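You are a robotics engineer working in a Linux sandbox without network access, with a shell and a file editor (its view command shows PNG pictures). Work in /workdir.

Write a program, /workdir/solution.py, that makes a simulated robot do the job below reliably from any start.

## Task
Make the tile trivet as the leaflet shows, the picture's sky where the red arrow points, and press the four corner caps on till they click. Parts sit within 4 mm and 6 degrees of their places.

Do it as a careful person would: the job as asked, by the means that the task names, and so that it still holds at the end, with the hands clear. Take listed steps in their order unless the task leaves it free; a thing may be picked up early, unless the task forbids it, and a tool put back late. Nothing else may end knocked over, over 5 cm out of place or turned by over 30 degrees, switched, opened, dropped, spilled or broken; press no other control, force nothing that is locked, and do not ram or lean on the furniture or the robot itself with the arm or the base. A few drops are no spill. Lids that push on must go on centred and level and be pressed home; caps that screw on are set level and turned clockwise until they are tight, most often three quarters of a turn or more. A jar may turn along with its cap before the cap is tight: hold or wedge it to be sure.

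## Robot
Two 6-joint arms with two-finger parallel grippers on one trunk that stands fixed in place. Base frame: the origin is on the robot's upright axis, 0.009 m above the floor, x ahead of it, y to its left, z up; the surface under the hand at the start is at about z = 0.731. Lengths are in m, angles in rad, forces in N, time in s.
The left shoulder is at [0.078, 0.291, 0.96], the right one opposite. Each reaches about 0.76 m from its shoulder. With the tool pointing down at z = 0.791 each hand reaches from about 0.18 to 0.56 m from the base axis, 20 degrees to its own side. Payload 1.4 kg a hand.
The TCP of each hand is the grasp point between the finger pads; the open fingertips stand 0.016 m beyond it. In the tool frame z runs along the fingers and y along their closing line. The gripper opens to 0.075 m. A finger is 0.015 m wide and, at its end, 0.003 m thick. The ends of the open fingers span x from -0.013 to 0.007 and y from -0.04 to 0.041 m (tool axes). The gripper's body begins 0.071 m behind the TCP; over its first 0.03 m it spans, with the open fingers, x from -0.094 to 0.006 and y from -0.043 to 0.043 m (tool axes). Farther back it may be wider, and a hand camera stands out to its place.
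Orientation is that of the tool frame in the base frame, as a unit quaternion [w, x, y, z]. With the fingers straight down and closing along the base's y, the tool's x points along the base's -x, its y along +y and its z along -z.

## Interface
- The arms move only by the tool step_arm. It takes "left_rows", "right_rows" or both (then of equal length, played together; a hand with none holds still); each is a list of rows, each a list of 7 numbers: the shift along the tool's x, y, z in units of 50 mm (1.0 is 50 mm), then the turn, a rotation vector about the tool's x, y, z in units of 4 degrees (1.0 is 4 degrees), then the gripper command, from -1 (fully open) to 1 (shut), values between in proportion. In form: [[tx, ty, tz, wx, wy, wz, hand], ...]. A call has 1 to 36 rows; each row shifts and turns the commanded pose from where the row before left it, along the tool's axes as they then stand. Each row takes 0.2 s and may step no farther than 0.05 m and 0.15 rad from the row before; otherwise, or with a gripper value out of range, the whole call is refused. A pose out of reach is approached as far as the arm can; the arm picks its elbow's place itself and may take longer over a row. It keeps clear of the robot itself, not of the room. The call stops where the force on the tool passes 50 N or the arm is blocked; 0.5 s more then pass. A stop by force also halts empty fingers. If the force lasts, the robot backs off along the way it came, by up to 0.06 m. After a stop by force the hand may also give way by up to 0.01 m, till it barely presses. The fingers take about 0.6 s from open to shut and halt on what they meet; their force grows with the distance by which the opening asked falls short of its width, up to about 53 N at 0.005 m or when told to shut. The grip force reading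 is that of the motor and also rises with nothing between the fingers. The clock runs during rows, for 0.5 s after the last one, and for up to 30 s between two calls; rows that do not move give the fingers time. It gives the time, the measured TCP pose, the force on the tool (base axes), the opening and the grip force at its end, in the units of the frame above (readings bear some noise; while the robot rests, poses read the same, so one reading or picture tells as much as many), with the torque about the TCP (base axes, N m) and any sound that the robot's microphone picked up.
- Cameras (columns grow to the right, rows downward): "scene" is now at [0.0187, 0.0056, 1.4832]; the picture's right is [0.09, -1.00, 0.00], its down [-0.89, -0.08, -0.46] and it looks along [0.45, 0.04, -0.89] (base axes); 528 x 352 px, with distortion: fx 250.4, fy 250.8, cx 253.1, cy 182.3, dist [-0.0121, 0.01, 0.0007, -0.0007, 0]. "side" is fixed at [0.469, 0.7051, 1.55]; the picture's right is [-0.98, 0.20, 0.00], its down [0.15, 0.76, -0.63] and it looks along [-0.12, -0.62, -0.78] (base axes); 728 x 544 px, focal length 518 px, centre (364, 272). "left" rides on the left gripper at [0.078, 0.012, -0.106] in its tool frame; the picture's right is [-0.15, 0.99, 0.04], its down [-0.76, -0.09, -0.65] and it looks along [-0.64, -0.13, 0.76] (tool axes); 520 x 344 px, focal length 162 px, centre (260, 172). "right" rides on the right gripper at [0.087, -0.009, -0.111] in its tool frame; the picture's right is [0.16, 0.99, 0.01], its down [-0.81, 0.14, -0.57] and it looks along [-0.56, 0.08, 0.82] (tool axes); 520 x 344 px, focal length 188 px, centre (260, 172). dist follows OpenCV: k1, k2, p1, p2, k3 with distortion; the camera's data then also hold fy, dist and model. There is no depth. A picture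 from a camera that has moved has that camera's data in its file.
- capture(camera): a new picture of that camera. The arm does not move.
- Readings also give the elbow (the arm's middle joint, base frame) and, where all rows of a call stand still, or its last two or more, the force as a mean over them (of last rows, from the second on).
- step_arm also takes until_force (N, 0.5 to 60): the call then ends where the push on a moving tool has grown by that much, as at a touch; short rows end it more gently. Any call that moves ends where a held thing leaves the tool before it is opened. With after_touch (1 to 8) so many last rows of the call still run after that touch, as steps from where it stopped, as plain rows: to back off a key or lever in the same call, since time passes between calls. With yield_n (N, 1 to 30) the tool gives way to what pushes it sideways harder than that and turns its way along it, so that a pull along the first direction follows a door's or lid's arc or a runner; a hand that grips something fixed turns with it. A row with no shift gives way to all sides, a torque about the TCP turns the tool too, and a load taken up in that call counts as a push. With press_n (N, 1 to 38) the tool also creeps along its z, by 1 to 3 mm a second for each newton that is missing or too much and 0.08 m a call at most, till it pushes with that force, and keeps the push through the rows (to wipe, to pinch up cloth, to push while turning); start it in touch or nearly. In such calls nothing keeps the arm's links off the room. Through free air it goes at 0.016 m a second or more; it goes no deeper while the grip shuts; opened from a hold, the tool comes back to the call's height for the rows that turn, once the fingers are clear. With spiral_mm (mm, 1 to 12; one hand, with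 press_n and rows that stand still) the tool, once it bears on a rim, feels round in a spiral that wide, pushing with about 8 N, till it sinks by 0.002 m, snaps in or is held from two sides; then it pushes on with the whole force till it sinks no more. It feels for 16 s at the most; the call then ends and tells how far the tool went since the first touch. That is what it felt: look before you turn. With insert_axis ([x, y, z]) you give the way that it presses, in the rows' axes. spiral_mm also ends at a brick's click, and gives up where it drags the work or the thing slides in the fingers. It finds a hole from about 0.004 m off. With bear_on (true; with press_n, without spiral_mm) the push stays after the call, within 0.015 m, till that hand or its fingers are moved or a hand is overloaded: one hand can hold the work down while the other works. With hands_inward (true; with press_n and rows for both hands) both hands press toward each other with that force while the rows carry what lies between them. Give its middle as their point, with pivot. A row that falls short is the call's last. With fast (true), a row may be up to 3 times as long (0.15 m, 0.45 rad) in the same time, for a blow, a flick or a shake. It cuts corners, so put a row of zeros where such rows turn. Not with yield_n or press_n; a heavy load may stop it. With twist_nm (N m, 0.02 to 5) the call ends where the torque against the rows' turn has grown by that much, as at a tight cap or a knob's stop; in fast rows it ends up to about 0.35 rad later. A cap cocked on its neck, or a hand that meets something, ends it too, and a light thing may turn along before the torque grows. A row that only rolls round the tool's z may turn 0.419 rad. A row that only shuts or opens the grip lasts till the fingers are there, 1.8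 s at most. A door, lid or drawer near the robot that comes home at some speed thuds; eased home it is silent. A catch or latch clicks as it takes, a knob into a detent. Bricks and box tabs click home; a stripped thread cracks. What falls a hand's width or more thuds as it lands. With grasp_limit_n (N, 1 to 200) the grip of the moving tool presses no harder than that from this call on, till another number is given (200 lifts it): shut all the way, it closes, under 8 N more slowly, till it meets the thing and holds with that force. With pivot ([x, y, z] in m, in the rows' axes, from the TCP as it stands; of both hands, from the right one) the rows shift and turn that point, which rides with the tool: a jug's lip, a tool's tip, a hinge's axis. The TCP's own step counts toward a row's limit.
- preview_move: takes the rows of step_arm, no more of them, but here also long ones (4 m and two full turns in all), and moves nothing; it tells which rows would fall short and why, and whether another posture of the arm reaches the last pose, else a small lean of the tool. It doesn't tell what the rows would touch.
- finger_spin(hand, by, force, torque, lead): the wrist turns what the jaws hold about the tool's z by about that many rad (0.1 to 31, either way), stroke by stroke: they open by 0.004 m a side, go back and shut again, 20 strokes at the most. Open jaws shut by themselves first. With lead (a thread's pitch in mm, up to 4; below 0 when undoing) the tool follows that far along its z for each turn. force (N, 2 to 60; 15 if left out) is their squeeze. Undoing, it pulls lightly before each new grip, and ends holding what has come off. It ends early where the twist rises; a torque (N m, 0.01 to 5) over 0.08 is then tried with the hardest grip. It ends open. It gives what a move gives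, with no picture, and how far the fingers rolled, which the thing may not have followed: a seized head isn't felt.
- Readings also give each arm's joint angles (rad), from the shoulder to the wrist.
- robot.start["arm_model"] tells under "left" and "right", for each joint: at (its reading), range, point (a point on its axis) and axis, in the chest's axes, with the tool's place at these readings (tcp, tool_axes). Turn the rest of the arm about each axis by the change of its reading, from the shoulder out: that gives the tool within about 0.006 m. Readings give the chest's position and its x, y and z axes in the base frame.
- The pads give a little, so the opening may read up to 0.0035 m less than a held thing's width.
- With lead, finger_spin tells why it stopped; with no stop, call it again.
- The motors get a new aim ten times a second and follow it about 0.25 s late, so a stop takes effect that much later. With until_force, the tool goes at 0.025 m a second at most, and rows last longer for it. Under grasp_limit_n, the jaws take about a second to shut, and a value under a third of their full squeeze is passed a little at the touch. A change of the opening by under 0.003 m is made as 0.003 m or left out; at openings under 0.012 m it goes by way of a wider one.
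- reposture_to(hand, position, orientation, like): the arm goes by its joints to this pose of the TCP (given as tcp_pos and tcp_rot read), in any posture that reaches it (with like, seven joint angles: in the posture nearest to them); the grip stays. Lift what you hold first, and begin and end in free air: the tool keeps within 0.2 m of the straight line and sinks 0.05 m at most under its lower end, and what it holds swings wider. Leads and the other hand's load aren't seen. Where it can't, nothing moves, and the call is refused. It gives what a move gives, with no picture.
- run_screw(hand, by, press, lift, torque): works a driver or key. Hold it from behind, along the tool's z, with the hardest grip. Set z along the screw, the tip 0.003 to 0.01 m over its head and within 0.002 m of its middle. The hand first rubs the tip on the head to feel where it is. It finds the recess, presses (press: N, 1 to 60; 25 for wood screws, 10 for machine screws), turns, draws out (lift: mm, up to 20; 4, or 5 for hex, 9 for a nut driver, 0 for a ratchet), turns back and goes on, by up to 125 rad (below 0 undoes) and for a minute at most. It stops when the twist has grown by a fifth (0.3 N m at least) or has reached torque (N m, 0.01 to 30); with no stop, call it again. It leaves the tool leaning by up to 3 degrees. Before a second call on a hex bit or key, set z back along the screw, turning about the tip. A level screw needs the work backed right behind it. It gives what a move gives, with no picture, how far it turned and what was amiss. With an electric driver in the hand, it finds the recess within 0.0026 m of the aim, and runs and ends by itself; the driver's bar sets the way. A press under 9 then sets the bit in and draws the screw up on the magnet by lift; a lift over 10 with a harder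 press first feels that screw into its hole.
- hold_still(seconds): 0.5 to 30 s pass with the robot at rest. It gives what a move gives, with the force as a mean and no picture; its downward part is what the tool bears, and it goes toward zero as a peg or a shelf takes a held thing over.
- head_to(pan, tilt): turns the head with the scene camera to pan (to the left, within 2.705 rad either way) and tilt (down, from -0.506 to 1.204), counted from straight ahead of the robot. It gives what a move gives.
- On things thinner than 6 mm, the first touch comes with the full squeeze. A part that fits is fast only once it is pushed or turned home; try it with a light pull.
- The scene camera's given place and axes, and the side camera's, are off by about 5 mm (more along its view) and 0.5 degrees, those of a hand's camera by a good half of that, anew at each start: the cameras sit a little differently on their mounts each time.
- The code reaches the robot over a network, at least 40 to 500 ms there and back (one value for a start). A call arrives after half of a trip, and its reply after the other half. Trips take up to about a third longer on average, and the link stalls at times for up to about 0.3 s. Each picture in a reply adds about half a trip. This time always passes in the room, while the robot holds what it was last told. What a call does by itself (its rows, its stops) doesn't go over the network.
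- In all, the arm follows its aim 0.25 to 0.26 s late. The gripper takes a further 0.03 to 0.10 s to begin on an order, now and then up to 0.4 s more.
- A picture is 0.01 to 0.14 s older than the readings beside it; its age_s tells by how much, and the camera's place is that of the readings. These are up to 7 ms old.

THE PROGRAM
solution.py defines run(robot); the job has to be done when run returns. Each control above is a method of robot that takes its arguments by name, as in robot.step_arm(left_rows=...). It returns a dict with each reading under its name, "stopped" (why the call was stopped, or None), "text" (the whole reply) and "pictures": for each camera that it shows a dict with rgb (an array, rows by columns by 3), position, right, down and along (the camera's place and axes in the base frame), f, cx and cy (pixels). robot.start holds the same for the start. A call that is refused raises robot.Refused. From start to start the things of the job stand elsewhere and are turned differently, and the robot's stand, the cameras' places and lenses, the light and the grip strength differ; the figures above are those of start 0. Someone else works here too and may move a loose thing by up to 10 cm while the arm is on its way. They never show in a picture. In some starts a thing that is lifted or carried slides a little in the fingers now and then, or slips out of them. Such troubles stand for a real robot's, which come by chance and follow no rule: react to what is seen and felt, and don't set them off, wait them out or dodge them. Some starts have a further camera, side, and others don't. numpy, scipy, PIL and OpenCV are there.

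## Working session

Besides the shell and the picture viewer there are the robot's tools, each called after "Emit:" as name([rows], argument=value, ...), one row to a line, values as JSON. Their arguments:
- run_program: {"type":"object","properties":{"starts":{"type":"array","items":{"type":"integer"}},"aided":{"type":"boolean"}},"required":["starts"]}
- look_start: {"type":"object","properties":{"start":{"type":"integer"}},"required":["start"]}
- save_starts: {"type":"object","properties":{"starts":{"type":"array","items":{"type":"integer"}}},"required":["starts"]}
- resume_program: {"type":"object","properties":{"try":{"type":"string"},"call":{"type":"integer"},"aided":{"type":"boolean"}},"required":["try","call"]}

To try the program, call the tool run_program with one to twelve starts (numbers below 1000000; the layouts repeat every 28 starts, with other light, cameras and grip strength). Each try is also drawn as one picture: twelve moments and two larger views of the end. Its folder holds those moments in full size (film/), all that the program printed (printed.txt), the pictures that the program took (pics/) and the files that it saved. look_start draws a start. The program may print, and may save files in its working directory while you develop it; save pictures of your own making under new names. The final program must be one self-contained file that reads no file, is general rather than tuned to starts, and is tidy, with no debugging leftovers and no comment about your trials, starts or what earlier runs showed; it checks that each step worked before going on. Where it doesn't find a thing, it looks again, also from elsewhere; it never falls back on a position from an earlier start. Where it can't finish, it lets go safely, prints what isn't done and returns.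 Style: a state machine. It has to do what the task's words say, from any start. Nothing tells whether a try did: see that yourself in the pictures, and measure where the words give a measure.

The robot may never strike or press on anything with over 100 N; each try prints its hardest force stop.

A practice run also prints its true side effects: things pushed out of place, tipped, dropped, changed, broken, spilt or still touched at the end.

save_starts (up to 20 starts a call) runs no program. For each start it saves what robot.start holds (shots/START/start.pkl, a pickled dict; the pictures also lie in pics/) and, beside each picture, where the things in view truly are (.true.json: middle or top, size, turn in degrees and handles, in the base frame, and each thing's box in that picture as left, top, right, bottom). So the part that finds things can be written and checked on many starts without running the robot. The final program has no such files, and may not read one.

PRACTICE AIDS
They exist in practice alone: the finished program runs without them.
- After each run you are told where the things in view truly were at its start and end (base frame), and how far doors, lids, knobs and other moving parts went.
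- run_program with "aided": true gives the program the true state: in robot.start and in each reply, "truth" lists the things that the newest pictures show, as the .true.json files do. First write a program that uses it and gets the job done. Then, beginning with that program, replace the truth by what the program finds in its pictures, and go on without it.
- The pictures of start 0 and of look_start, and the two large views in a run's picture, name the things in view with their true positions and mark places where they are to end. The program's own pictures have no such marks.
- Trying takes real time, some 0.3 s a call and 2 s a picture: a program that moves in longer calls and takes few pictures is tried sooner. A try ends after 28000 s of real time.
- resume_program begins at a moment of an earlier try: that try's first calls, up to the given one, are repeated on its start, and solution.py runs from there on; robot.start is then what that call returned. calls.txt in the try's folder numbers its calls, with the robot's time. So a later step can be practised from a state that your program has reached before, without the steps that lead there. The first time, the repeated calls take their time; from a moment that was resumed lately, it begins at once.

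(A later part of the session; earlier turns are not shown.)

```bash
cd /workdir && wc -l src/*.py && cat build.py && cat src/00*.py src/10*.py src/2*.py
```

```text
   25 src/00_head.py
  136 src/10_geometry.py
   57 src/20_picture.py
  137 src/22_shapes.py
  169 src/30_vision.py
  170 src/40_arm.py
  195 src/50_table.py
  198 src/60_plan.py
  134 src/70_skills.py
  115 src/75_build.py
  135 src/80_job.py
 1471 total
import glob,sys
parts=[open(f).read().strip('\n') for f in sorted(glob.glob('/workdir/src/*.py'))]
for n in sys.argv[1:]:
    parts.append("RESUME=('%s',%s)"%tuple(n.split(':')) if ':' in n else open(f'/workdir/exp/{n}.py').read())
open('/workdir/solution.py','w').write('\n\n\n'.join(parts)+'\n')
compile(open('/workdir/solution.py').read(),'solution.py','exec')
"""Builds the tile trivet with a two-armed robot.

The scene camera finds the parts; the hand cameras measure them closely and, by looking at
the board, also tell how far the arms truly are from their readings. A state machine
(class Job) works through the leaflet's steps and checks each one before the next.

Poses are 4x4 matrices in the base frame; most helpers take whole stacks of them.
"""
import collections
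import copy

import cv2
import numpy as np
from scipy import ndimage
from scipy.optimize import least_squares
from scipy.spatial.transform import Rotation

MM = 0.001
DEG = np.pi / 180
X, Y, Z = 0, 1, 2
UP = np.array([0.0, 0.0, 1.0])


class Setback(Exception):
    """A step did not work out; the job lets go, looks again and retries."""
# ---------------------------------------------------------------- geometry

def shift(x=0.0, y=0.0, z=0.0):
    place = np.stack(np.broadcast_arrays(x, y, z), -1)
    pose = np.tile(np.eye(4), place.shape[:-1] + (1, 1))
    pose[..., :3, 3] = place
    return pose


def spin(axis, angle):
    pose = np.tile(np.eye(4), np.shape(angle) + (1, 1))
    i, j = (axis + 1) % 3, (axis + 2) % 3
    pose[..., i, i] = pose[..., j, j] = np.cos(angle)
    pose[..., j, i] = np.sin(angle)
    pose[..., i, j] = -np.sin(angle)
    return pose


def level(x, y, z, yaw):
    return shift(x, y, z) @ spin(Z, yaw)


def raised(pose, height):
    return shift(z=height) @ pose


def inverse(pose):
    return np.linalg.inv(pose)


def origin(pose):
    return pose[..., :3, 3]


def heading(pose):
    return np.arctan2(pose[..., 1, 0], pose[..., 0, 0])


def wrapped(angle):
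    return (angle + np.pi) % (2 * np.pi) - np.pi


def length(vector):
    return np.linalg.norm(vector, axis=-1)


def carried(pose, points):
    """Points (n x 3) given in the pose's frame, in the frame that the pose is given in."""
    return points @ np.swapaxes(pose[..., :3, :3], -1, -2) + pose[..., None, :3, 3]


def from_twist(twist):
    """The pose for a shift and a rotation vector."""
    pose = shift(*twist[:3])
    pose[:3, :3] = Rotation.from_rotvec(twist[3:]).as_matrix()
    return pose


def between(start, end):
    """The shift and rotation vector that lead from start to end, in the axes of start."""
    step = inverse(start) @ end
    return np.concatenate([origin(step), Rotation.from_matrix(step[..., :3, :3]).as_rotvec()], -1)


def straight(start, end):
    """Poses along the straight line from start to end."""
    whole = between(start, end)
    return np.array([start @ from_twist(share * whole) for share in np.linspace(0.1, 1, 10)])


def combinations(*choices):
    """One flat array for each list of choices; together they run through all combinations."""
    return [grid.ravel() for grid in np.meshgrid(*choices, indexing="ij")]


# ---------------------------------------------------------------- kinematics

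SHOULDERS = {"left": np.array([0.06, 0.3, 0.96]), "right": np.array([0.06, -0.3, 0.96])}
CRANK, UPPER_ARM, FOREARM, WRIST_LINK, ELBOW_BEND = 0.02, 0.264, 0.2522, 0.074, 0.2402
WRIST = shift(-0.044, 0, -0.1663)
DOWN = spin(Y, np.pi)
JOINTS_LOW = np.array([-2.5, -1.5, 0.42, -1.5, -1.5, -2.02])
JOINTS_HIGH = np.array([2.5, 2.0, 3.0, 1.5, 1.5, 2.02])
BACKLASH = 0.12 * DEG
# Likely size of an arm's errors: joint offsets, sag, the camera's mount and the arm's own mount.
OFFSETS, SAG, CAMERA_MOUNT, ARM_MOUNT = slice(0, 6), slice(6, 10), slice(10, 16), slice(16, 22)
ERROR_SPREAD = np.repeat([0.02, 0.05, 0.03, 0.003, 0.005, 0.005, 0.02, 0.001],
                         [4, 2, 4, 3, 3, 3, 2, 1])


def forward(side, joints):
    """The tool's pose at these joint angles."""
    q = np.moveaxis(joints, -1, 0)
    return (shift(*SHOULDERS[side]) @ spin(Z, q[0]) @ shift(CRANK)
            @ spin(Y, q[1]) @ shift(z=UPPER_ARM)
            @ spin(Y, q[2] - ELBOW_BEND) @ shift(z=FOREARM)
            @ spin(Y, q[3] + ELBOW_BEND) @ shift(z=WRIST_LINK)
            @ DOWN @ spin(X, q[4]) @ spin(Z, q[5]) @ DOWN @ inverse(WRIST))


def backward(side, pose, straightest=ELBOW_BEND):
    """The joint angles for a tool pose; out of reach, the tool falls short at the same height."""
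    x, y, z = np.moveaxis(origin(pose @ WRIST) - SHOULDERS[side], -1, 0)
    swing = np.arctan2(y, x)
    hand = spin(Z, -swing) @ pose @ DOWN
    pitch = np.arctan2(hand[..., 0, 2], hand[..., 2, 2])
    out = np.hypot(x, y) - CRANK + WRIST_LINK * np.sin(pitch)
    up = z + WRIST_LINK * np.cos(pitch)
    cosine = (out ** 2 + up ** 2 - UPPER_ARM ** 2 - FOREARM ** 2) / (2 * UPPER_ARM * FOREARM)
    excess = np.maximum(cosine - np.cos(straightest - ELBOW_BEND), 0)
    out = np.sqrt(np.maximum(out ** 2 - 2 * UPPER_ARM * FOREARM * excess, 0))
    elbow = np.arccos(np.clip(cosine - excess, -1, 1))
    lift = np.arctan2(out, up) - np.arctan2(FOREARM * np.sin(elbow),
                                            UPPER_ARM + FOREARM * np.cos(elbow))
    return np.stack([swing, lift, elbow + ELBOW_BEND, pitch + np.pi - lift - elbow - ELBOW_BEND,
                     -np.arcsin(hand[..., 1, 2]),
                     np.arctan2(hand[..., 1, 0], hand[..., 1, 1])], -1)


def joint_errors(joints, errors):
    """True minus read joint angles: a fixed offset each, and sag under the arm's weight."""
    q = np.moveaxis(joints, -1, 0)
    wrist = 0.12 * np.sin(q[1] + q[2] + q[3]) * np.cos(q[4])
    elbow = wrist + 0.5 * np.sin(q[1] + q[2] - ELBOW_BEND)
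    shoulder = elbow + 0.9 * np.sin(q[1])
    sag = np.zeros_like(joints)
    sag[..., 1:5] = np.stack([shoulder, elbow, wrist, 0.12 * np.sin(q[4])], -1) * errors[SAG]
    return errors[OFFSETS] + sag


def arm_mount(side, errors):
    return shift(*SHOULDERS[side]) @ from_twist(errors[ARM_MOUNT]) @ shift(*-SHOULDERS[side])


def true_pose(side, joints, errors):
    return arm_mount(side, errors) @ forward(side, joints + joint_errors(joints, errors))
# ---------------------------------------------------------------- the kit

# The trivet's picture, sky up: 4 x 3 tiles of 16 x 16 letters.
PICTURE = """
---y--y--y------------------------------------------------------
---y-yyyy-----------------------rRryM--------------------:------
y--yYYYYY--yy-----------------RPrRRPrR=----------------:WWW.----
-yyYYYYYYYy:--------==------MRrWRRRrWrRM--------------:.WWWW.:--
--yYYYYYYYy-----------------RRWWRRRRWWRR-------------:WWWWWWW.::
yyYYYYYYYYPyyy::::--::-----RRrWWRRRRWWrRR-------::-:-:WWWWWWWW::
--YYYYYYYYy::::::::::::::::RRWWPRRRRWWrRR-------:::::::......:::
--yYYYYYYYy--:::::::::::::yRRWWPRRRRPWPRR-------::::::::::::::::
-yyYYYYYYPyy::::::::::::::rRRWWPRRRRPWPRR---::::::::::::::::::::
y--yYYYYP:::y:::WW.:::::::rRRWWPRRRRPWPRR--:::::::::::::::::::::
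:--y--y:yy:::::WWWWW:::::::RRWWPRRRRWWrRR::::::::::-:--:::::::::
:-yy--y::y:::.WWWWWWW.:::::rRrWWRRRRWWRRr:::::::::::-:::::::::::
::y:::y::::::WWWWWWWW.::::::RRWWRRRrWPRR::::::::::::::::::::::::
::::::y::::::.WWWWWWW.::::::rRPWRRRrWrRy:::::::::::::::::----:::
:::::::::::::::..........:::.RrWRRRrWRR:::::::::::::::::::::.:::
::::::::::::::::.............rRWrRRPPR::::::::::................
...............................RPRRWRr::::::::::................
........WW.....................rWRRPR:::::::::::................
.......WWWW....................:.rrry::::::::::.................
......WWWWWW.......................::::................RR.......
......M.W.MM:......................:...........:......RRRR......
....-MMM:MMMM:.......:M:........BBBg..........:G.....RRRRRR.....
...:MMMMMMMMMM:.....:MMM:.......BBBg..........gF...rRRRRRRRRr...
..:MMMMMMMMMMMM:...-MMMMM:......BBBg..........GF..rRRRRRRRRRRr..
.:MMMMMMMMMMMMMM:.MMMMMMMM:...................GF.ygWWWWWWWWWWggg
:MMMMMMMMMMMMMMMMMMMMMMMMMMM................ygFFgggW..WWWW..Wggg
MMMMMMMMMMMMMMMMMMMMMMMMMMMMM............ygggGFFgggW==WPPW~=Wggg
MMMMMMMMMMMMMMMMMMMMMMMMMMMMMM.........ygggGgGFFGggW::WBBW::Wggg
MMMMMMMMMMMMMMMMMMMMMMMMMMMMMMM.....yggggggFggGFgggWWWWBBWWWWggg
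MMMMMMMMMMMMMMMMMMMMMMMM:MMMMMMM..ygggggggGFGGGggggWWWWBBWWWWgGG
MMMMMMMMMMMMMMMMMMMMMMMM.MMMMMMMMggGGGGGGGFFFGGGGGGggggPPggggGGG
=======================M..=====MGGGGGGGGGGFFFGGGGGGGGGyPPGGGGGGG
=================----=PgWW.----=GGGGGGGGGGFFFFGGGGGGGGgyPgGGGGGG
=====================yYgWWW-=====GGGGGGGGGFFFGGGGGGGGGgPPgGggGGG
=====================YYgWWWW=======~GGGGGGFFFGGGGGGGGgyPyggYYgGG
====================yYYgWWWW:========~GGGFFFFFGGGGGGGgPPgggYYgGG
=~===~~=~~==~~=~====YYYgWWWWW-========GGGFFFFFGGGGGGggPPgGGGGGGG
~B~~~~~~~~~~~~~~===PYYYgWWWWW.========~GGFFFFFFGGGGGgyPPgGGGGGGG
~B~F~~~~~~~~:RM~==yYYYYgWWWWWW-=======~GGGFFFFGGGGGggPPygGGGGGGG
~BFB~~~~~~~~.M~~==PYYYYgWWWWWW.=~=====~GGFFFFFGGGGggPPPgGGGgYggG
~~~BBF~~~~~~.-~~==MMMMM~========~~~~~~~GFFFFFFFGGggPPPggGGggYggG
~~~~BF~~-:.:.-~~=RRRRRRRRRRRRRM=~~~~~~~~FFFFFFFFggPPPygGGGGgggGG
~~~~~~~.WWWWW.~~=MRRRRRRRRRRRR==~~~~~~~GGGGBGGGggyPPPgGGGGGGGGGG
~~~~~~~.WWWWWW~~~~RRRRRRRRRRR~==~~~~~~GGGGGBGGgPgyPPggGBRRGGGGGG
~~~~~~~~-...:~~~~~~MMMMMMMMMM~~~~~~~~GGGGGGFGgPPgyPygGGBRRBGGBRB
~~~~~~~~~~~~~~~~~~~~~~~~~~~~~~~~~~~GGGGGGGGGgPPPgyPgGGGGBGGGGBRR
~~~~~~~~~~~~~~~~~~~~~~~~~~~~~~~~~~GGGGGGGGGgPPPPgyggGGGGGGGGGGGG
~~~~~~~~~~~~~~~~~~~~~~~~~~~~~~~~~GGGGGGGGGgPPPPPgggGGGGGGGGGGGGG
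"""
PALETTE = {".": (165, 196, 208), ":": (118, 168, 198), "-": (82, 146, 186), "=": (50, 108, 148),
           "~": (40, 80, 116), "W": (232, 230, 216), "Y": (222, 172, 25), "y": (160, 168, 115),
           "R": (196, 48, 40), "M": (92, 85, 124), "G": (70, 128, 46), "g": (100, 156, 63),
           "F": (38, 74, 40), "P": (208, 178, 112), "B": (92, 55, 35), "r": (212, 135, 118)}
TABLE, WHITE, BEIGE, RED = (125, 130, 122), (235, 232, 222), (224, 208, 178), (195, 55, 45)
WOOD, BRASS = (125, 78, 52), (165, 125, 55)
ARROW = np.array([[0, 54.8], [-31.3, 7.25], [-11.8, 7.25], [-11.8, -50.5],
                  [11.8, -50.5], [11.8, 7.25], [31.3, 7.25]])
CORNERS = np.array([[-1, 1], [1, 1], [1, -1], [-1, -1]])
PEGS = CORNERS * [107.0, 83.0]
PITCH = 48.4
BOARD_HEIGHT, PEG_HEIGHT, RAIL_HEIGHT, TILE_HEIGHT = 14, 22, 14, 10
CAP_PROFILE = [(8, 0), (8, 8.5), (5.2, 11.5)]


def box(half_x, half_y, bottom, top, x=0, y=0):
    return [[x - half_x, y - half_y, bottom], [x + half_x, y + half_y, top]]


def grown(boxes, margin):
    return boxes + np.array([[-margin], [margin]])


def stroke(start, end, z=0, drawn=False):
    """Edge samples along a line: point, direction, and whether it is a thin drawn line."""
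    run = np.subtract(end, start)
    span = length(run)
    return [[*(start + run * at / span), z, *run / span, 0, drawn]
            for at in np.linspace(2, span - 2, int(span / 3) + 1)]


def outline(corners, z=0):
    return sum((stroke(a, b, z) for a, b in zip(corners, np.roll(corners, 1, 0))), [])


def circle(radius, z, x=0, count=24):
    return [[x + radius * np.cos(a), radius * np.sin(a), z, -np.sin(a), np.cos(a), 0, False]
            for a in np.arange(count) * 2 * np.pi / count]


class Shape:
    """A kind of part: its bulk as boxes, its edges, and its look from above.

    It is described in nominal millimetres and kept in metres, at the kit's scale.
    """

    def __init__(self, kind, scale, boxes, edges, face, rim=6):
        self.kind, self.unit = kind, scale * MM
        self.boxes = np.array(boxes) * self.unit
        self.edges = np.array(edges) * np.repeat([self.unit, 1], [3, 4])
        self.face = face * self.unit
        self.size = self.boxes[:, 1].max(0)
        self.underside = np.c_[tuple(combinations(np.linspace(-1, 1, 13), [-1, 0, 1], 0))] * self.size
        columns, rows = 2 * np.int32(np.round(self.size[:2] / self.unit) + rim)
        self.look = np.full((rows, columns, 3), TABLE, np.float32)
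        self.middle = np.array([columns - 1, rows - 1]) / 2
        self.radius = length(self.middle) * self.unit

    def paint(self, corners, colour):
        inside = corners - 0.5 * np.sign(corners) + self.middle
        cv2.fillPoly(self.look, [np.int32(np.round(inside))], colour)

    def pattern(self, turn, cell, half):
        """The look, turned and resampled, as zero-mean tones, and the weight of each cell."""
        warp = cv2.getRotationMatrix2D(self.middle, -turn / DEG, self.unit / cell)
        warp[:, 2] += half - self.middle
        size = (2 * half + 1,) * 2
        soft = cv2.GaussianBlur(self.look, (0, 0), 0.75 * cell / self.unit)
        pattern = tones(cv2.warpAffine(soft, warp, size, borderMode=cv2.BORDER_REPLICATE))
        pattern[..., 1:] = cv2.GaussianBlur(pattern, (0, 0), 0.9)[..., 1:]  # cameras smear colour
        weight = cv2.warpAffine(np.ones(soft.shape[:2], np.float32), warp, size)
        return pattern - np.tensordot(weight, pattern) / weight.sum(), weight

    def joined(self, other, slot):
        """This shape with another one built in, square to its axes."""
        whole = copy.deepcopy(self)
        whole.boxes = np.r_[self.boxes, np.sort(carried(slot, other.boxes), 1)]
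        if other.kind == "rail":
            edges = other.edges
            whole.edges = np.r_[self.edges, np.c_[carried(slot, edges[:, :3]),
                                                  edges[:, 3:6] @ slot[:3, :3].T, edges[:, 6:]]]
        warp = cv2.getRotationMatrix2D(other.middle, -heading(slot) / DEG, 1)
        warp[:, 2] += self.middle - other.middle + origin(slot)[:2] / self.unit
        look = cv2.warpAffine(other.look, warp, self.look.shape[1::-1], flags=cv2.INTER_NEAREST,
                              borderValue=TABLE)
        whole.look = np.where((look == TABLE).all(2, keepdims=True), self.look, look)
        return whole

    def edges_from(self, eye):
        """The edge samples that an eye at this point of the shape's frame sees."""
        points = self.edges[:, :3]
        if self.kind == "cap":
            shadow = (points - eye)[:, :2] / (eye - points)[:, 2:]
            return self.edges[cv2.convexHull(shadow.astype(np.float32), returnPoints=False)[:, 0]]
        return self.edges[~shaded(eye, points, grown(self.boxes, -0.2 * MM))]


def board_shape(scale):
    rim, field = CORNERS * [121, 97], CORNERS * [96.5, 72.4]
    lines = sum([stroke((x, -72), (x, 72), drawn=True) for x in (-PITCH, 0, PITCH)]
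                + [stroke((-96, y), (96, y), drawn=True) for y in (-PITCH / 2, PITCH / 2)], [])
    lines = [s for s in lines if cv2.pointPolygonTest(np.float32(ARROW), s[:2], True) < -4]
    boxes = [box(121, 97, -BOARD_HEIGHT, 0)] + [box(3, 3, 0, PEG_HEIGHT, *peg) for peg in PEGS]
    shape = Shape("board", scale, boxes, outline(rim) + outline(field) + outline(ARROW) + lines,
                  0, rim=12)
    for corners, colour in (rim, WHITE), (field, BEIGE), (ARROW, RED):
        shape.paint(corners, colour)
    return shape


def rail_shape(scale, long):
    """A long rail has its half laps on top, a short one below."""
    hole, lap = (PEGS[1, 0], RAIL_HEIGHT) if long else (PEGS[1, 1], RAIL_HEIGHT / 2)
    whole, middle = CORNERS * [hole + 10, 9.8], CORNERS * [hole - 10.3, 9.8]
    edges = outline(whole if long else middle, RAIL_HEIGHT)
    for end in -1, 1:
        edges += circle(3.4, lap, end * hole)
        if not long:
            corners = CORNERS * [10, 9.8] * end + [end * hole, 0]
            edges += sum((stroke(a, b, lap) for a, b in zip(corners, corners[1:])), [])
    boxes = [box(*middle[1], 0, RAIL_HEIGHT), box(*whole[1], lap - RAIL_HEIGHT / 2, lap)]
    shape = Shape("rail", scale, boxes, edges, RAIL_HEIGHT, rim=10)
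    shape.paint(whole, WOOD)
    return shape


def tile_shape(scale, row, column):
    shape = Shape("tile", scale, [box(23.9, 23.9, 0, TILE_HEIGHT)],
                  outline(CORNERS * 23.45, TILE_HEIGHT), TILE_HEIGHT)
    lines = PICTURE.split()[16 * row:16 * row + 16]
    face = [[PALETTE[letter] for letter in line[16 * column:16 * column + 16]] for line in lines]
    shape.look[6:-6, 6:-6] = np.kron(face[::-1], np.ones((3, 3, 1)))
    return shape


def cap_shape(scale):
    radius, height = np.max(CAP_PROFILE, 0)
    edges = sum((circle(*ring, count=48) for ring in CAP_PROFILE), [])
    shape = Shape("cap", scale, [box(radius, radius, 0, height)], edges, height / 2, rim=8)
    shape.paint(np.array(circle(radius + 0.5, 0))[:, :2], BRASS)
    return shape
```

```bash
cd /workdir && cat src/3*.py
```

```text
# ---------------------------------------------------------------- vision

PLATFORM = MM * np.array(box(174, 455, 775, 855))  # the robot's own, which overhangs the table


def tones(rgb):
    """Brightness and two colour contrasts, in which exposure and colour cast are offsets."""
    mix = np.array([[0.2, 1.0, 0.5], [0.2, -1.0, 0.5], [0.2, 0.0, -1.0]], np.float32)
    return np.log(np.asarray(rgb, np.float32) + 25) @ mix


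def shaded(eye, points, boxes):
    """Which points have one of the boxes between them and the eye."""
    steps = (boxes - points[:, None, None]) / (eye - points + 1e-12)[:, None, None]
    enter, leave = steps.min(2).max(-1), steps.max(2).min(-1)
    return ((enter < leave) & (leave > 0) & (enter < 1)).any(1)


class View:
    """A picture without lens distortion, and the pose of its camera."""

    def __init__(self, picture, pose):
        self.pose = pose
        self.focal = picture["f"]
        self.centre = np.array([picture["cx"], picture["cy"]]) - 0.5
        self.rgb = np.asarray(picture["rgb"], np.float32)
        if picture.get("dist") is not None:
            plain = np.array([[self.focal, 0, self.centre[0]], [0, self.focal, self.centre[1]],
                              [0, 0, 1]])
            lens = plain.copy()
            lens[1, 1] = picture["fy"]
            maps = cv2.initUndistortRectifyMap(lens, np.asarray(picture["dist"]), None, plain,
                                               self.rgb.shape[1::-1], cv2.CV_32FC1)
            self.rgb = cv2.remap(self.rgb, *maps, cv2.INTER_CUBIC).clip(0, 255)
        self.clear = np.pad(np.ones(np.subtract(self.rgb.shape[:2], 6), np.uint8), 3)
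        self.blank(np.c_[tuple(combinations(*np.linspace(*PLATFORM, 25).T))])

    def pixels(self, points):
        local = carried(inverse(self.pose), points)
        return local[..., :2] / np.maximum(local[..., 2:], 1e-3) * self.focal + self.centre

    def blank(self, points):
        """Leaves out what lies behind the hull of these points."""
        ahead = points[carried(inverse(self.pose), points)[:, 2] > 0.01]
        if len(ahead):
            cv2.fillConvexPoly(self.clear, cv2.convexHull(np.int32(self.pixels(ahead).round())), 0)

    def shows(self, points):
        spots = self.pixels(points).astype(np.float32)
        seen = cv2.remap(self.clear, spots.reshape(-1, spots.shape[-2], 2), None, cv2.INTER_NEAREST)
        return seen.reshape(spots.shape[:-1]) > 0

    def colours(self, spots):
        return cv2.remap(self.rgb, spots.astype(np.float32), None, cv2.INTER_LINEAR,
                         borderMode=cv2.BORDER_REPLICATE)

    def from_above(self, plane, xs, ys):
        """The picture laid onto a plane (columns along its x), and which cells it covers."""
        points = carried(plane, np.dstack(np.meshgrid(xs, ys, 0.0)))
        return self.colours(self.pixels(points)), self.shows(points)

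    def likeness(self, shape, pose, reach, turns, cell):
        """How well the shape's top matches on a grid of places round a pose, at its best turn.

        Returns the places, their scores (1 is perfect) and their turns, in the pose's frame.
        """
        half = int(shape.radius / cell) + 1
        xs, ys = (cell * np.arange(-n, n + 1) for n in half + np.int32(np.ones(2) * reach / cell))
        rgb, seen = self.from_above(pose @ shift(z=shape.face), xs, ys)
        picture = tones(cv2.GaussianBlur(rgb, (0, 0), 0.6))
        seen = np.float32(seen)[..., None]
        picture *= seen

        def total(layers, kernel):
            return cv2.filter2D(layers, -1, kernel)[half:-half, half:-half]

        scores = []
        for turn in turns:
            pattern, weight = shape.pattern(turn, cell, half)
            weighted = pattern * weight[..., None]
            power = (weighted * pattern).sum(2)
            sums = total(np.dstack([picture, (picture ** 2).sum(2), seen]), weight)
            mine, area = sums[..., :3], sums[..., 4] + 1e-3
            its = np.dstack([total(seen, layer) for layer in cv2.split(weighted)])
            common = cv2.matchTemplate(picture, weighted, cv2.TM_CCORR) - (mine * its).sum(2) / area
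            my_energy = sums[..., 3] - (mine ** 2).sum(2) / area
            its_energy = total(seen, power) - (its ** 2).sum(2) / area
            scores.append(2 * common / (my_energy + 0.7 * its_energy + 0.3 * power.sum()))
        places = np.dstack(np.meshgrid(xs[half:-half], ys[half:-half], 0.0))
        return (places.reshape(-1, 3), np.max(scores, 0).ravel(),
                np.asarray(turns)[np.argmax(scores, 0)].ravel())

    def search(self, shape, pose, reach, turns, cell):
        """The best match near a pose, and its score."""
        places, scores, turns = self.likeness(shape, pose, reach, turns, cell)
        best = scores.argmax()
        return pose @ level(*places[best], turns[best]), scores[best]

    def visible_edges(self, shape, pose, others=()):
        """The edge samples in sight; others are (shape, pose) pairs that may hide some."""
        edges = shape.edges_from(origin(inverse(pose) @ self.pose))
        points = carried(pose, edges[:, :3])
        visible = self.shows(points)
        for other, place in others:
            visible &= ~shaded(origin(inverse(place) @ self.pose),
                               carried(inverse(place), points), grown(other.boxes, 1.5 * MM))
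        return edges[visible]

    def project(self, pose, edges):
        """The pixel of each edge sample and the direction across the edge there."""
        spots = self.pixels(carried(pose, edges[:, :3]))
        along = self.pixels(carried(pose, edges[:, :3] + 1e-4 * edges[:, 3:6])) - spots
        return spots, along[..., ::-1] * [1, -1] / length(along)[..., None]

    def choose(self, shape, poses):
        """Of poses close together, the one whose edges lie on the strongest contrasts."""
        edges = self.visible_edges(shape, poses[len(poses) // 2])
        if not len(edges):
            return poses[len(poses) // 2]
        spots, normals = self.project(poses, edges)
        one, other = (np.sqrt(self.colours(spots + side * normals) + 25) for side in (-1, 1))
        return poses[np.tanh(length(one - other) / 2).sum(1).argmax()]

    def trace(self, pose, edges, radius):
        """Looks across each edge sample for the edge; gives pixels, normals and what was found."""
        spots, normals = self.project(pose, edges)
        offsets = np.arange(-radius - 3, radius + 3.1, 0.5)
        profile = np.sqrt(self.colours(spots[:, None] + offsets[:, None] * normals[:, None]) + 25)
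        step = length(ndimage.gaussian_filter1d(profile, 1.4, 1, order=1))
        line = 3 * ndimage.gaussian_filter1d(profile.mean(2), 1.4, 1, order=2, truncate=6)
        strength, offsets = np.where(edges[:, 6:] > 0, line, step)[:, 5:-5], offsets[6:-6]
        before, here, after = strength[:, :-2], strength[:, 1:-1], strength[:, 2:]
        peaks = (here > before) & (here >= after) & (here > 0.08)
        merit = peaks * np.sqrt(np.abs(here)) * np.exp(-(offsets / radius) ** 2)
        pick = np.arange(len(edges)), merit.argmax(1)
        bend = np.minimum(before - 2 * here + after, -1e-9)
        found = offsets[pick[1]] + (0.25 * (before - after) / bend)[pick].clip(-0.25, 0.25)
        return spots + found[:, None] * normals, normals, peaks[pick]

    def fit(self, shape, guess, spread, others=(), radii=(4, 2, 2)):
        """Moves the shape's edges onto the picture's, keeping near the guess by its spread.

        Returns the pose and the share of the visible edges that agree with it.
        """
        pose, stiffness = guess, np.asarray(spread) ** -2.0
        for radius in radii:
            edges = self.visible_edges(shape, pose, others)
            if len(edges) < 6:
                return guess, 0.0
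            spots, normals, found = self.trace(pose, edges, radius)
            for _ in range(5):
                relative = inverse(self.pose) @ pose
                local = carried(relative, edges[:, :3])
                miss = ((spots - self.pixels(carried(pose, edges[:, :3]))) * normals).sum(1)
                slope = np.c_[normals, -(normals * local[:, :2]).sum(1) / local[:, 2]]
                slope = self.focal / local[:, 2:] * slope @ relative[:3, :3]
                slope = np.c_[slope, np.cross(edges[:, :3], slope)]
                weighted = slope.T * found / (1 + (4 * miss / radius) ** 2) / 0.5
                pose = pose @ from_twist(np.linalg.solve(
                    weighted @ slope + np.diag(stiffness),
                    weighted @ miss - stiffness * between(guess, pose)))
        return pose, np.sum(found & (np.abs(miss) < 0.7)) / max(len(edges), 0.12 * len(shape.edges))


def camera_pose(picture):
    pose = shift(*picture["position"])
    axes = np.column_stack([picture["right"], picture["down"], picture["along"]])
    pose[:3, :3] = Rotation.from_matrix(axes).as_matrix()
    return pose
```

```bash
cd /workdir && cat src/4*.py src/5*.py
```

```text
# ---------------------------------------------------------------- the arms

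TIP = shift(z=0.016)
WIDEST = 0.075
ROW_UNITS = np.repeat([0.05, 4 * DEG], 3)
LOST_MOTION = np.array([0.0052, 0.0055, 0.001, 0.001, 0.0033, 0.002])  # to friction and play
FINGER = MM * np.array([[9, -1.5, 17], [-9, -1.5, 17], [9, 5, 17], [9, 14, -15], [9, 34, -52],
                        [9, 34, -72], [-90, -1.5, -72]])
PALM = MM * np.array([[8, 70, -58], [8, -70, -58], [0, 60, -160], [0, -60, -160]])


def hand_at(spot, tilt=0.0, roll=0.0):
    """The tool pose with the fingertips at a spot, closing along its y, leaning along its x."""
    return spot @ spin(X, roll) @ spin(Y, -np.asarray(tilt)) @ DOWN @ inverse(TIP)


class Arm:
    """One arm with its gripper and camera. Its poses are true ones, not readings."""

    def __init__(self, robot, side):
        self.robot, self.side = robot, side
        self.errors = np.zeros(len(ERROR_SPREAD))
        self.swing, self.lead = 0.0, np.zeros(6)
        self.note(robot.start)
        self.opening, self.sounds = self.width, ""
        self.load = self.hold = None  # the part in the fingers, and its pose in the tool's frame

    def note(self, reply):
        w, x, y, z = reply[self.side + "_tcp_rot"]
        self.reading = shift(*reply[self.side + "_tcp_pos"])
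        self.reading[:3, :3] = Rotation.from_quat([x, y, z, w]).as_matrix()
        self.joints = backward(self.side, self.reading)
        # The first joint's link trails its motor by the play in the gear.
        self.swing = np.clip(self.swing, self.joints[0] - BACKLASH, self.joints[0] + BACKLASH)
        self.joints[0] = self.swing
        self.width = reply[self.side + "_width"]

    @property
    def pose(self):
        return true_pose(self.side, self.joints, self.errors)

    def joints_for(self, pose):
        straightest = JOINTS_LOW[2] + max(self.errors[2], 0)
        joints = backward(self.side, inverse(arm_mount(self.side, self.errors)) @ pose, straightest)
        return joints - joint_errors(joints - joint_errors(joints, self.errors), self.errors)

    def reaches(self, pose, margin=0.06):
        joints, margin = self.joints_for(pose), margin * np.array([1, 1, 3, 1, 1, 1])
        return ((joints > JOINTS_LOW + margin) & (joints < JOINTS_HIGH - margin)).all(-1)

    def play(self, steps, **options):
        """Sends steps (shift and turn in the tool's axes) as rows; returns the last reply."""
        rows = [[*(step / ROW_UNITS).tolist(), float(1 - 2 * min(self.opening / WIDEST, 1))]
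                for step in steps]
        for first in range(0, len(rows), 36):
            reply = self.robot.step_arm(**{self.side + "_rows": rows[first:first + 36]}, **options)
            self.note(reply)
            self.sounds += str(reply.get("heard", ""))
            if reply["stopped"] and not options:
                raise Setback(reply["stopped"])
        return reply

    def drive(self, joints):
        """Sends a row for each set of joint angles, aiming ahead by the motion that gets lost."""
        aims = [self.joints + self.lead]
        for before, after in zip([self.joints, *joints], joints):
            self.lead = np.clip(self.lead + 1.5 * (after - before), -LOST_MOTION, LOST_MOTION)
            aims.append(after + self.lead)
        aims = forward(self.side, np.array(aims))
        return self.play(between(aims[:-1], aims[1:]))

    def follow(self, path, stride):
        """Moves through closely spaced poses, slowing down toward the last."""
        joints = np.r_[[self.joints], self.joints_for(path).clip(JOINTS_LOW, JOINTS_HIGH)]
        poses = forward(self.side, joints)
        steps = between(poses[:-1], poses[1:])
        rows = np.r_[0, np.cumsum(np.maximum(length(steps[:, :3]) / stride, length(steps[:, 3:]) / 0.11))]
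        left = np.r_[np.arange(int(rows[-1]), 0, -1), 0.3, 0]
        marks = rows[-1] - left[left <= rows[-1]]
        return self.drive(np.column_stack([np.interp(marks, rows, joint) for joint in joints.T]))

    def go(self, goal, stride=0.012):
        """Moves along a straight line."""
        self.follow(straight(self.pose, goal), stride)

    def route(self, goal):
        """Poses on a direct way to the goal that keeps off the arm's own column."""
        shoulder = SHOULDERS[self.side]
        poses = true_pose(self.side, np.linspace(self.joints, self.joints_for(goal), 60), self.errors)
        swung = origin(poses) - shoulder
        x, y, z = np.linspace(swung[0], swung[-1], len(poses)).T
        radius = np.maximum(np.hypot(x, y), np.minimum(length(swung[:, :2]), 0.3))
        bearing = np.arctan2(y, x)
        poses = spin(Z, bearing - np.arctan2(swung[:, 1], swung[:, 0])) @ poses
        poses[:, :3, 3] = shoulder + np.c_[radius * np.cos(bearing), radius * np.sin(bearing), z]
        return poses

    def settle(self, goal, tolerance, most_strain=0.025):
        """Goes to the goal and takes up what the soft joints leave over.

        Returns the strain: how far beyond the goal that has put the aim.
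        """
        strain = np.zeros(3)
        self.go(goal)
        for attempt in range(6):
            miss = origin(goal) - origin(self.pose)
            if length(miss) < tolerance * (1 + 0.15 * attempt):
                break
            strain += miss
            if length(strain) > most_strain:
                raise Setback("something is in the hand's way")
            self.go(goal)
        return strain

    def nudge(self, vector, stride=0.005):
        """Shifts the aim by a vector; against something, that makes a light push."""
        return self.follow(straight(self.pose, shift(*vector) @ self.pose), stride)

    def press(self, force, **options):
        """Bears straight down with this force; a small one eases an earlier push."""
        self.play(np.zeros((10, 6)), press_n=force, insert_axis=(-UP @ self.pose[:3, :3]).tolist(),
                  **options)

    def grip(self, opening):
        self.opening = opening
        self.play(np.zeros((2, 6)))

    def holds(self):
        return self.load is not None and self.width > 2 * self.load.shape.size[1] - 4 * MM

    def look(self):
        picture = self.robot.capture(camera=self.side)["pictures"][self.side]
        self.mount = inverse(self.reading) @ camera_pose(picture)
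        pose = self.pose
        view = View(picture, pose @ self.mount @ from_twist(self.errors[CAMERA_MOUNT]))
        for hand in 1, -1:
            view.blank(carried(pose, (FINGER + [0, self.width / 2, 0]) * [1, hand, 1]))
        view.blank(carried(pose, PALM))
        return view


def calibrate(sightings, board):
    """Finds the arms' errors from their views of the resting board.

    A sighting holds an arm's joints, its camera mount and the board's pose in that camera.
    Returns the board's true pose and the factor by which the kit is larger than assumed.
    """
    arms = list(sightings)
    spread = np.r_[0.012, 0.012, 0.02, 0.008, 0.03, np.tile(ERROR_SPREAD, len(arms))]
    noise = np.repeat([0.35 * MM, 0.09 * DEG], 3)

    def unpack(values):
        values = values * spread
        return board @ level(*values[:4]), 1 + values[4], values[5:].reshape(len(arms), -1)

    def misfit(values):
        place, factor, all_errors = unpack(values)
        misses = [values]
        for arm, errors in zip(arms, all_errors):
            joints, mounts, seen = (np.array(column) for column in zip(*sightings[arm]))
            seen[:, :3, 3] *= factor
            camera = true_pose(arm.side, joints, errors) @ mounts @ from_twist(errors[CAMERA_MOUNT])
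            misses += list(between(place, camera @ seen) / noise)
        return np.concatenate(misses)

    place, factor, all_errors = unpack(least_squares(misfit, 0 * spread, loss="soft_l1", f_scale=2,
                                                     ftol=1e-5).x)
    for arm, errors in zip(arms, all_errors):
        arm.errors = errors
    return place, factor
# ---------------------------------------------------------------- the table and what is on it

TABLE_HEIGHT = 0.735  # roughly; the calibration finds it
CELL = 2 * MM
MAP_X, MAP_Y = np.arange(0, 1.0, CELL), np.arange(-0.9, 0.9, CELL)
COLUMNS = MM * np.array([box(55, 55, 850, 990, 60, y) for y in (-300, 300)])
ALL_TURNS = {"board": np.arange(0, 360, 10) * DEG, "tile": np.arange(0, 360, 15) * DEG,
             "rail": np.arange(-90, 90, 3) * DEG, "cap": np.zeros(1)}
SMALL_TURNS = {"board": np.arange(-12, 13, 2) * DEG, "tile": np.arange(-15, 16, 3) * DEG,
               "rail": np.arange(-5, 6) * DEG, "cap": np.zeros(1)}
FAIR_LIKENESS, GOOD_LIKENESS = 0.5, 0.68


class Part:
    """A piece of the kit: where it lies, and its slot on the board once it is built in."""

    def __init__(self, name, shape):
        self.name, self.shape = name, shape
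        self.pose = None
        self.slot = None
        self.score = 0.0


def map_cells(points):
    """Index of the map cell under each point."""
    return (np.clip(np.round((points[..., 1] - MAP_Y[0]) / CELL), 0, len(MAP_Y) - 1).astype(int),
            np.clip(np.round((points[..., 0] - MAP_X[0]) / CELL), 0, len(MAP_X) - 1).astype(int))


def depth_inside(mask):
    return CELL * cv2.distanceTransform(mask.astype(np.uint8), cv2.DIST_L2, 5)


def footprint(pose, corners):
    """The four corners of a box's base, in map pixels."""
    (x0, y0, _), (x1, y1, _) = corners
    rows, columns = map_cells(carried(pose, np.array([[x0, y0, 0], [x1, y0, 0],
                                                      [x1, y1, 0], [x0, y1, 0]])))
    return np.int32(np.c_[columns, rows])


class Table:
    """What is known of the table top: its height, its free area and the kit's parts."""

    def __init__(self, arms, scale, board_pose):
        self.arms, self.unit = arms, scale * MM
        self.height = board_pose[2, 3] - BOARD_HEIGHT * self.unit
        self.board = Part("board", board_shape(scale))
        self.board.pose = board_pose
        self.parts = [Part(f"tile {column + 1} of row {row + 1}", tile_shape(scale, row, column))
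                      for row in range(3) for column in range(4)]
        for name, shape, count in (("short rail", rail_shape(scale, False), 2),
                                   ("long rail", rail_shape(scale, True), 2),
                                   ("cap", cap_shape(scale), 4)):
            self.parts += [Part(name, shape) for _ in range(count)]
        self.bare = self.top = self.fixtures = self.earlier = self.changed = None
        self.false_finds = []

    def loose(self):
        return [part for part in self.parts if part.slot is None and part.pose is not None]

    def built(self):
        return [part for part in self.parts if part.slot is not None]

    def missing(self):
        return [part for part in self.parts if part.slot is None and part.pose is None]

    def lying_in(self, area):
        return [part for part in self.loose()
                if area[map_cells(carried(part.pose, part.shape.underside))].any()]

    def solids(self, without=None):
        """Shape and pose of the board, as far as it is built, and of the loose parts."""
        return [(part.shape, part.pose) for part in [self.board] + self.loose() if part is not without]

    def laid_flat(self, view):
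        rgb, seen = view.from_above(shift(z=self.height), MAP_X, MAP_Y)
        return tones(cv2.GaussianBlur(rgb, (0, 0), 1.5)), seen

    def find_surface(self, view):
        """Maps the bare table: the even surface that surrounds the board."""
        picture, seen = self.laid_flat(view)
        around = self.area([self.board], 0.08) & ~self.area([self.board], 0.02) & seen
        alike = (np.abs(picture - np.median(picture[around], 0)) < [0.3, 0.07, 0.1]).all(2)
        contrast = length(cv2.morphologyEx(picture, cv2.MORPH_GRADIENT, np.ones((3, 3))))
        patches = ndimage.label(depth_inside(seen & alike & (contrast < 0.04)) > 4 * MM)[0]
        touching = np.flatnonzero(np.bincount(patches[around & (patches > 0)]) > 50)
        span = np.zeros(patches.shape, np.uint8)
        core = np.isin(patches, touching).astype(np.uint8)
        cv2.fillConvexPoly(span, cv2.convexHull(cv2.findNonZero(core)), 1)
        near = MAP_X < self.board.pose[0, 3] + 0.1
        self.bare = depth_inside(~((core > 0) | (patches > 0) & (span > 0) & near)) < 0.01

    def find_fixtures(self):
        """Maps what is neither table nor kit; behind the table's near edge it may stand tall."""
        self.bare |= self.area([self.board] + self.loose(), 0.015)
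        self.top = depth_inside(depth_inside(~self.bare) < 0.018) > 0.018
        behind = ~self.top & np.maximum.accumulate(self.top, 1)
        self.fixtures = np.minimum(2 * depth_inside(behind), 0.3)
        for corners in grown(np.array([PLATFORM, *COLUMNS]), 5 * MM):
            cv2.fillConvexPoly(self.fixtures, footprint(shift(), corners), corners[1, 2] - self.height)

    @staticmethod
    def area(parts, margin, moves=(shift(),)):
        """The map cells under these parts, after each of the moves."""
        mask = np.zeros((len(MAP_Y), len(MAP_X)), np.uint8)
        for part in parts:
            for move in moves:
                bulk = grown(np.outer([-1, 1], part.shape.size), margin)
                cv2.fillConvexPoly(mask, footprint(move @ part.pose, bulk), 1)
        return mask > 0

    def relief(self, without=None):
        """Height of all things above the table, each with a 45 degree skirt as a margin."""
        layers = []
        for shape, pose in self.solids(without):
            for corners in shape.boxes:
                top = pose[2, 3] + corners[1, 2] - self.height
                layers += [(top - skirt, footprint(pose, grown(corners, skirt)))
                           for skirt in np.arange(0, min(top, 0.012), CELL)]
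        heights = np.zeros_like(self.fixtures)
        for height, corners in sorted(layers, key=lambda layer: layer[0]):
            cv2.fillConvexPoly(heights, corners, height)
        return np.maximum(heights, self.fixtures)

    def review(self, view, undisturbed):
        """Follows the board and the loose parts in a new scene picture; forgets what is gone."""
        board = self.board
        guess, _ = view.search(board.shape, board.pose, 0.14, np.arange(-40, 41, 4) * DEG, 5 * MM)
        board.pose, _ = view.fit(board.shape, guess, [0.005, 0.005, 1e-6, 1e-6, 1e-6, 0.07],
                                 radii=(2, 1.5, 1.5))
        for part in self.loose():
            if view.shows(carried(part.pose, part.shape.underside)).mean() > 0.8:
                pose, score = view.search(part.shape, part.pose, 0.012, SMALL_TURNS[part.shape.kind], 3 * MM)
                part.pose = pose if score > part.score - 0.12 else None
        picture, seen = self.laid_flat(view)
        picture -= np.median(picture[seen & self.bare], 0)
        if undisturbed or self.earlier is None:
            self.earlier = picture
        self.changed = cv2.blur(length(picture - self.earlier), (7, 7)) > 0.12

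    def discover(self, views, least):
        """Looks all over the table for the missing parts."""
        missing = self.missing()
        self.match(views, [part for part in missing if part.shape.kind != "cap"], least, 0.09, 0.35)
        self.match(views, [part for part in missing if part.shape.kind == "cap"], least, 0.05, 0.8)
        self.find_fixtures()

    def match(self, views, missing, least, window, least_table):
        """Gives the parts the best matches that have enough table in a window round them.

        On the board, it only takes places where the picture has changed.
        """
        middle = shift(0.47, -0.05, self.height)
        known = self.bare | self.area([self.board] + self.loose(), 0.012) | (MAP_X < 0.225)
        table = cv2.blur(np.float32(known), (int(window / CELL),) * 2)
        scores, turns = {}, {}
        for shape in {part.shape for part in missing}:
            places, scores[shape], turns[shape] = map(np.array, zip(*(
                view.likeness(shape, middle, (0.35, 0.75), ALL_TURNS[shape.kind], 4 * MM) for view in views)))
            points = carried(middle, places[0])
            scores[shape] -= np.maximum(least_table - table[map_cells(points)], 0)
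            for doubted, spot in self.false_finds:
                scores[shape] -= 0.15 * (doubted is shape) * (length(points - spot) < 0.03)
        while missing:
            taken = self.area(self.loose(), 6 * MM) | self.area([self.board], 6 * MM) & ~self.changed
            vacant = ~taken[map_cells(points)]
            part = max(missing, key=lambda other: (scores[other.shape] * vacant).max())
            missing.remove(part)
            shape = part.shape
            which, best = np.unravel_index((scores[shape] * vacant).argmax(), scores[shape].shape)
            guess = level(*points[best], turns[shape][which, best])
            pose, score = views[which].search(shape, self.rested(shape, guess, origin(views[which].pose)),
                                              0.004, SMALL_TURNS[shape.kind], 3 * MM)
            if min(score, scores[shape][which, best] + 0.1) > least:
                part.pose, part.score = pose, FAIR_LIKENESS if which else score

    def rested(self, shape, pose, eye):
        """Moves a part that was seen from the eye up along that line, onto the board under it."""
        boxes = grown(self.board.shape.boxes, 2 * MM)
        for height in np.array([RAIL_HEIGHT, TILE_HEIGHT, 0]) * self.unit + self.board.pose[2, 3]:
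            higher = shift(*(eye - origin(pose)) * (height - pose[2, 3]) / (eye[2] - pose[2, 3])) @ pose
            points = carried(inverse(self.board.pose) @ higher, shape.underside)[:, None]
            if ((points > boxes[:, 0]) & (points < boxes[:, 1])).all(2).any(1).mean() > 0.5:
                return higher
        return pose


def find_board(view, shape, height):
    """The bare board's pose anywhere in the scene picture; its height follows from its size."""
    guess, score = view.search(shape, shift(0.47, 0, height), (0.28, 0.55), ALL_TURNS["board"], 6 * MM)
    pose, share = view.fit(shape, guess, [0.02, 0.02, 0.08, 1e-4, 1e-4, 0.1], radii=(6, 4, 3, 2, 2))
    if score < FAIR_LIKENESS or share < 0.4:
        raise Setback("the board is not in view")
    return pose
```

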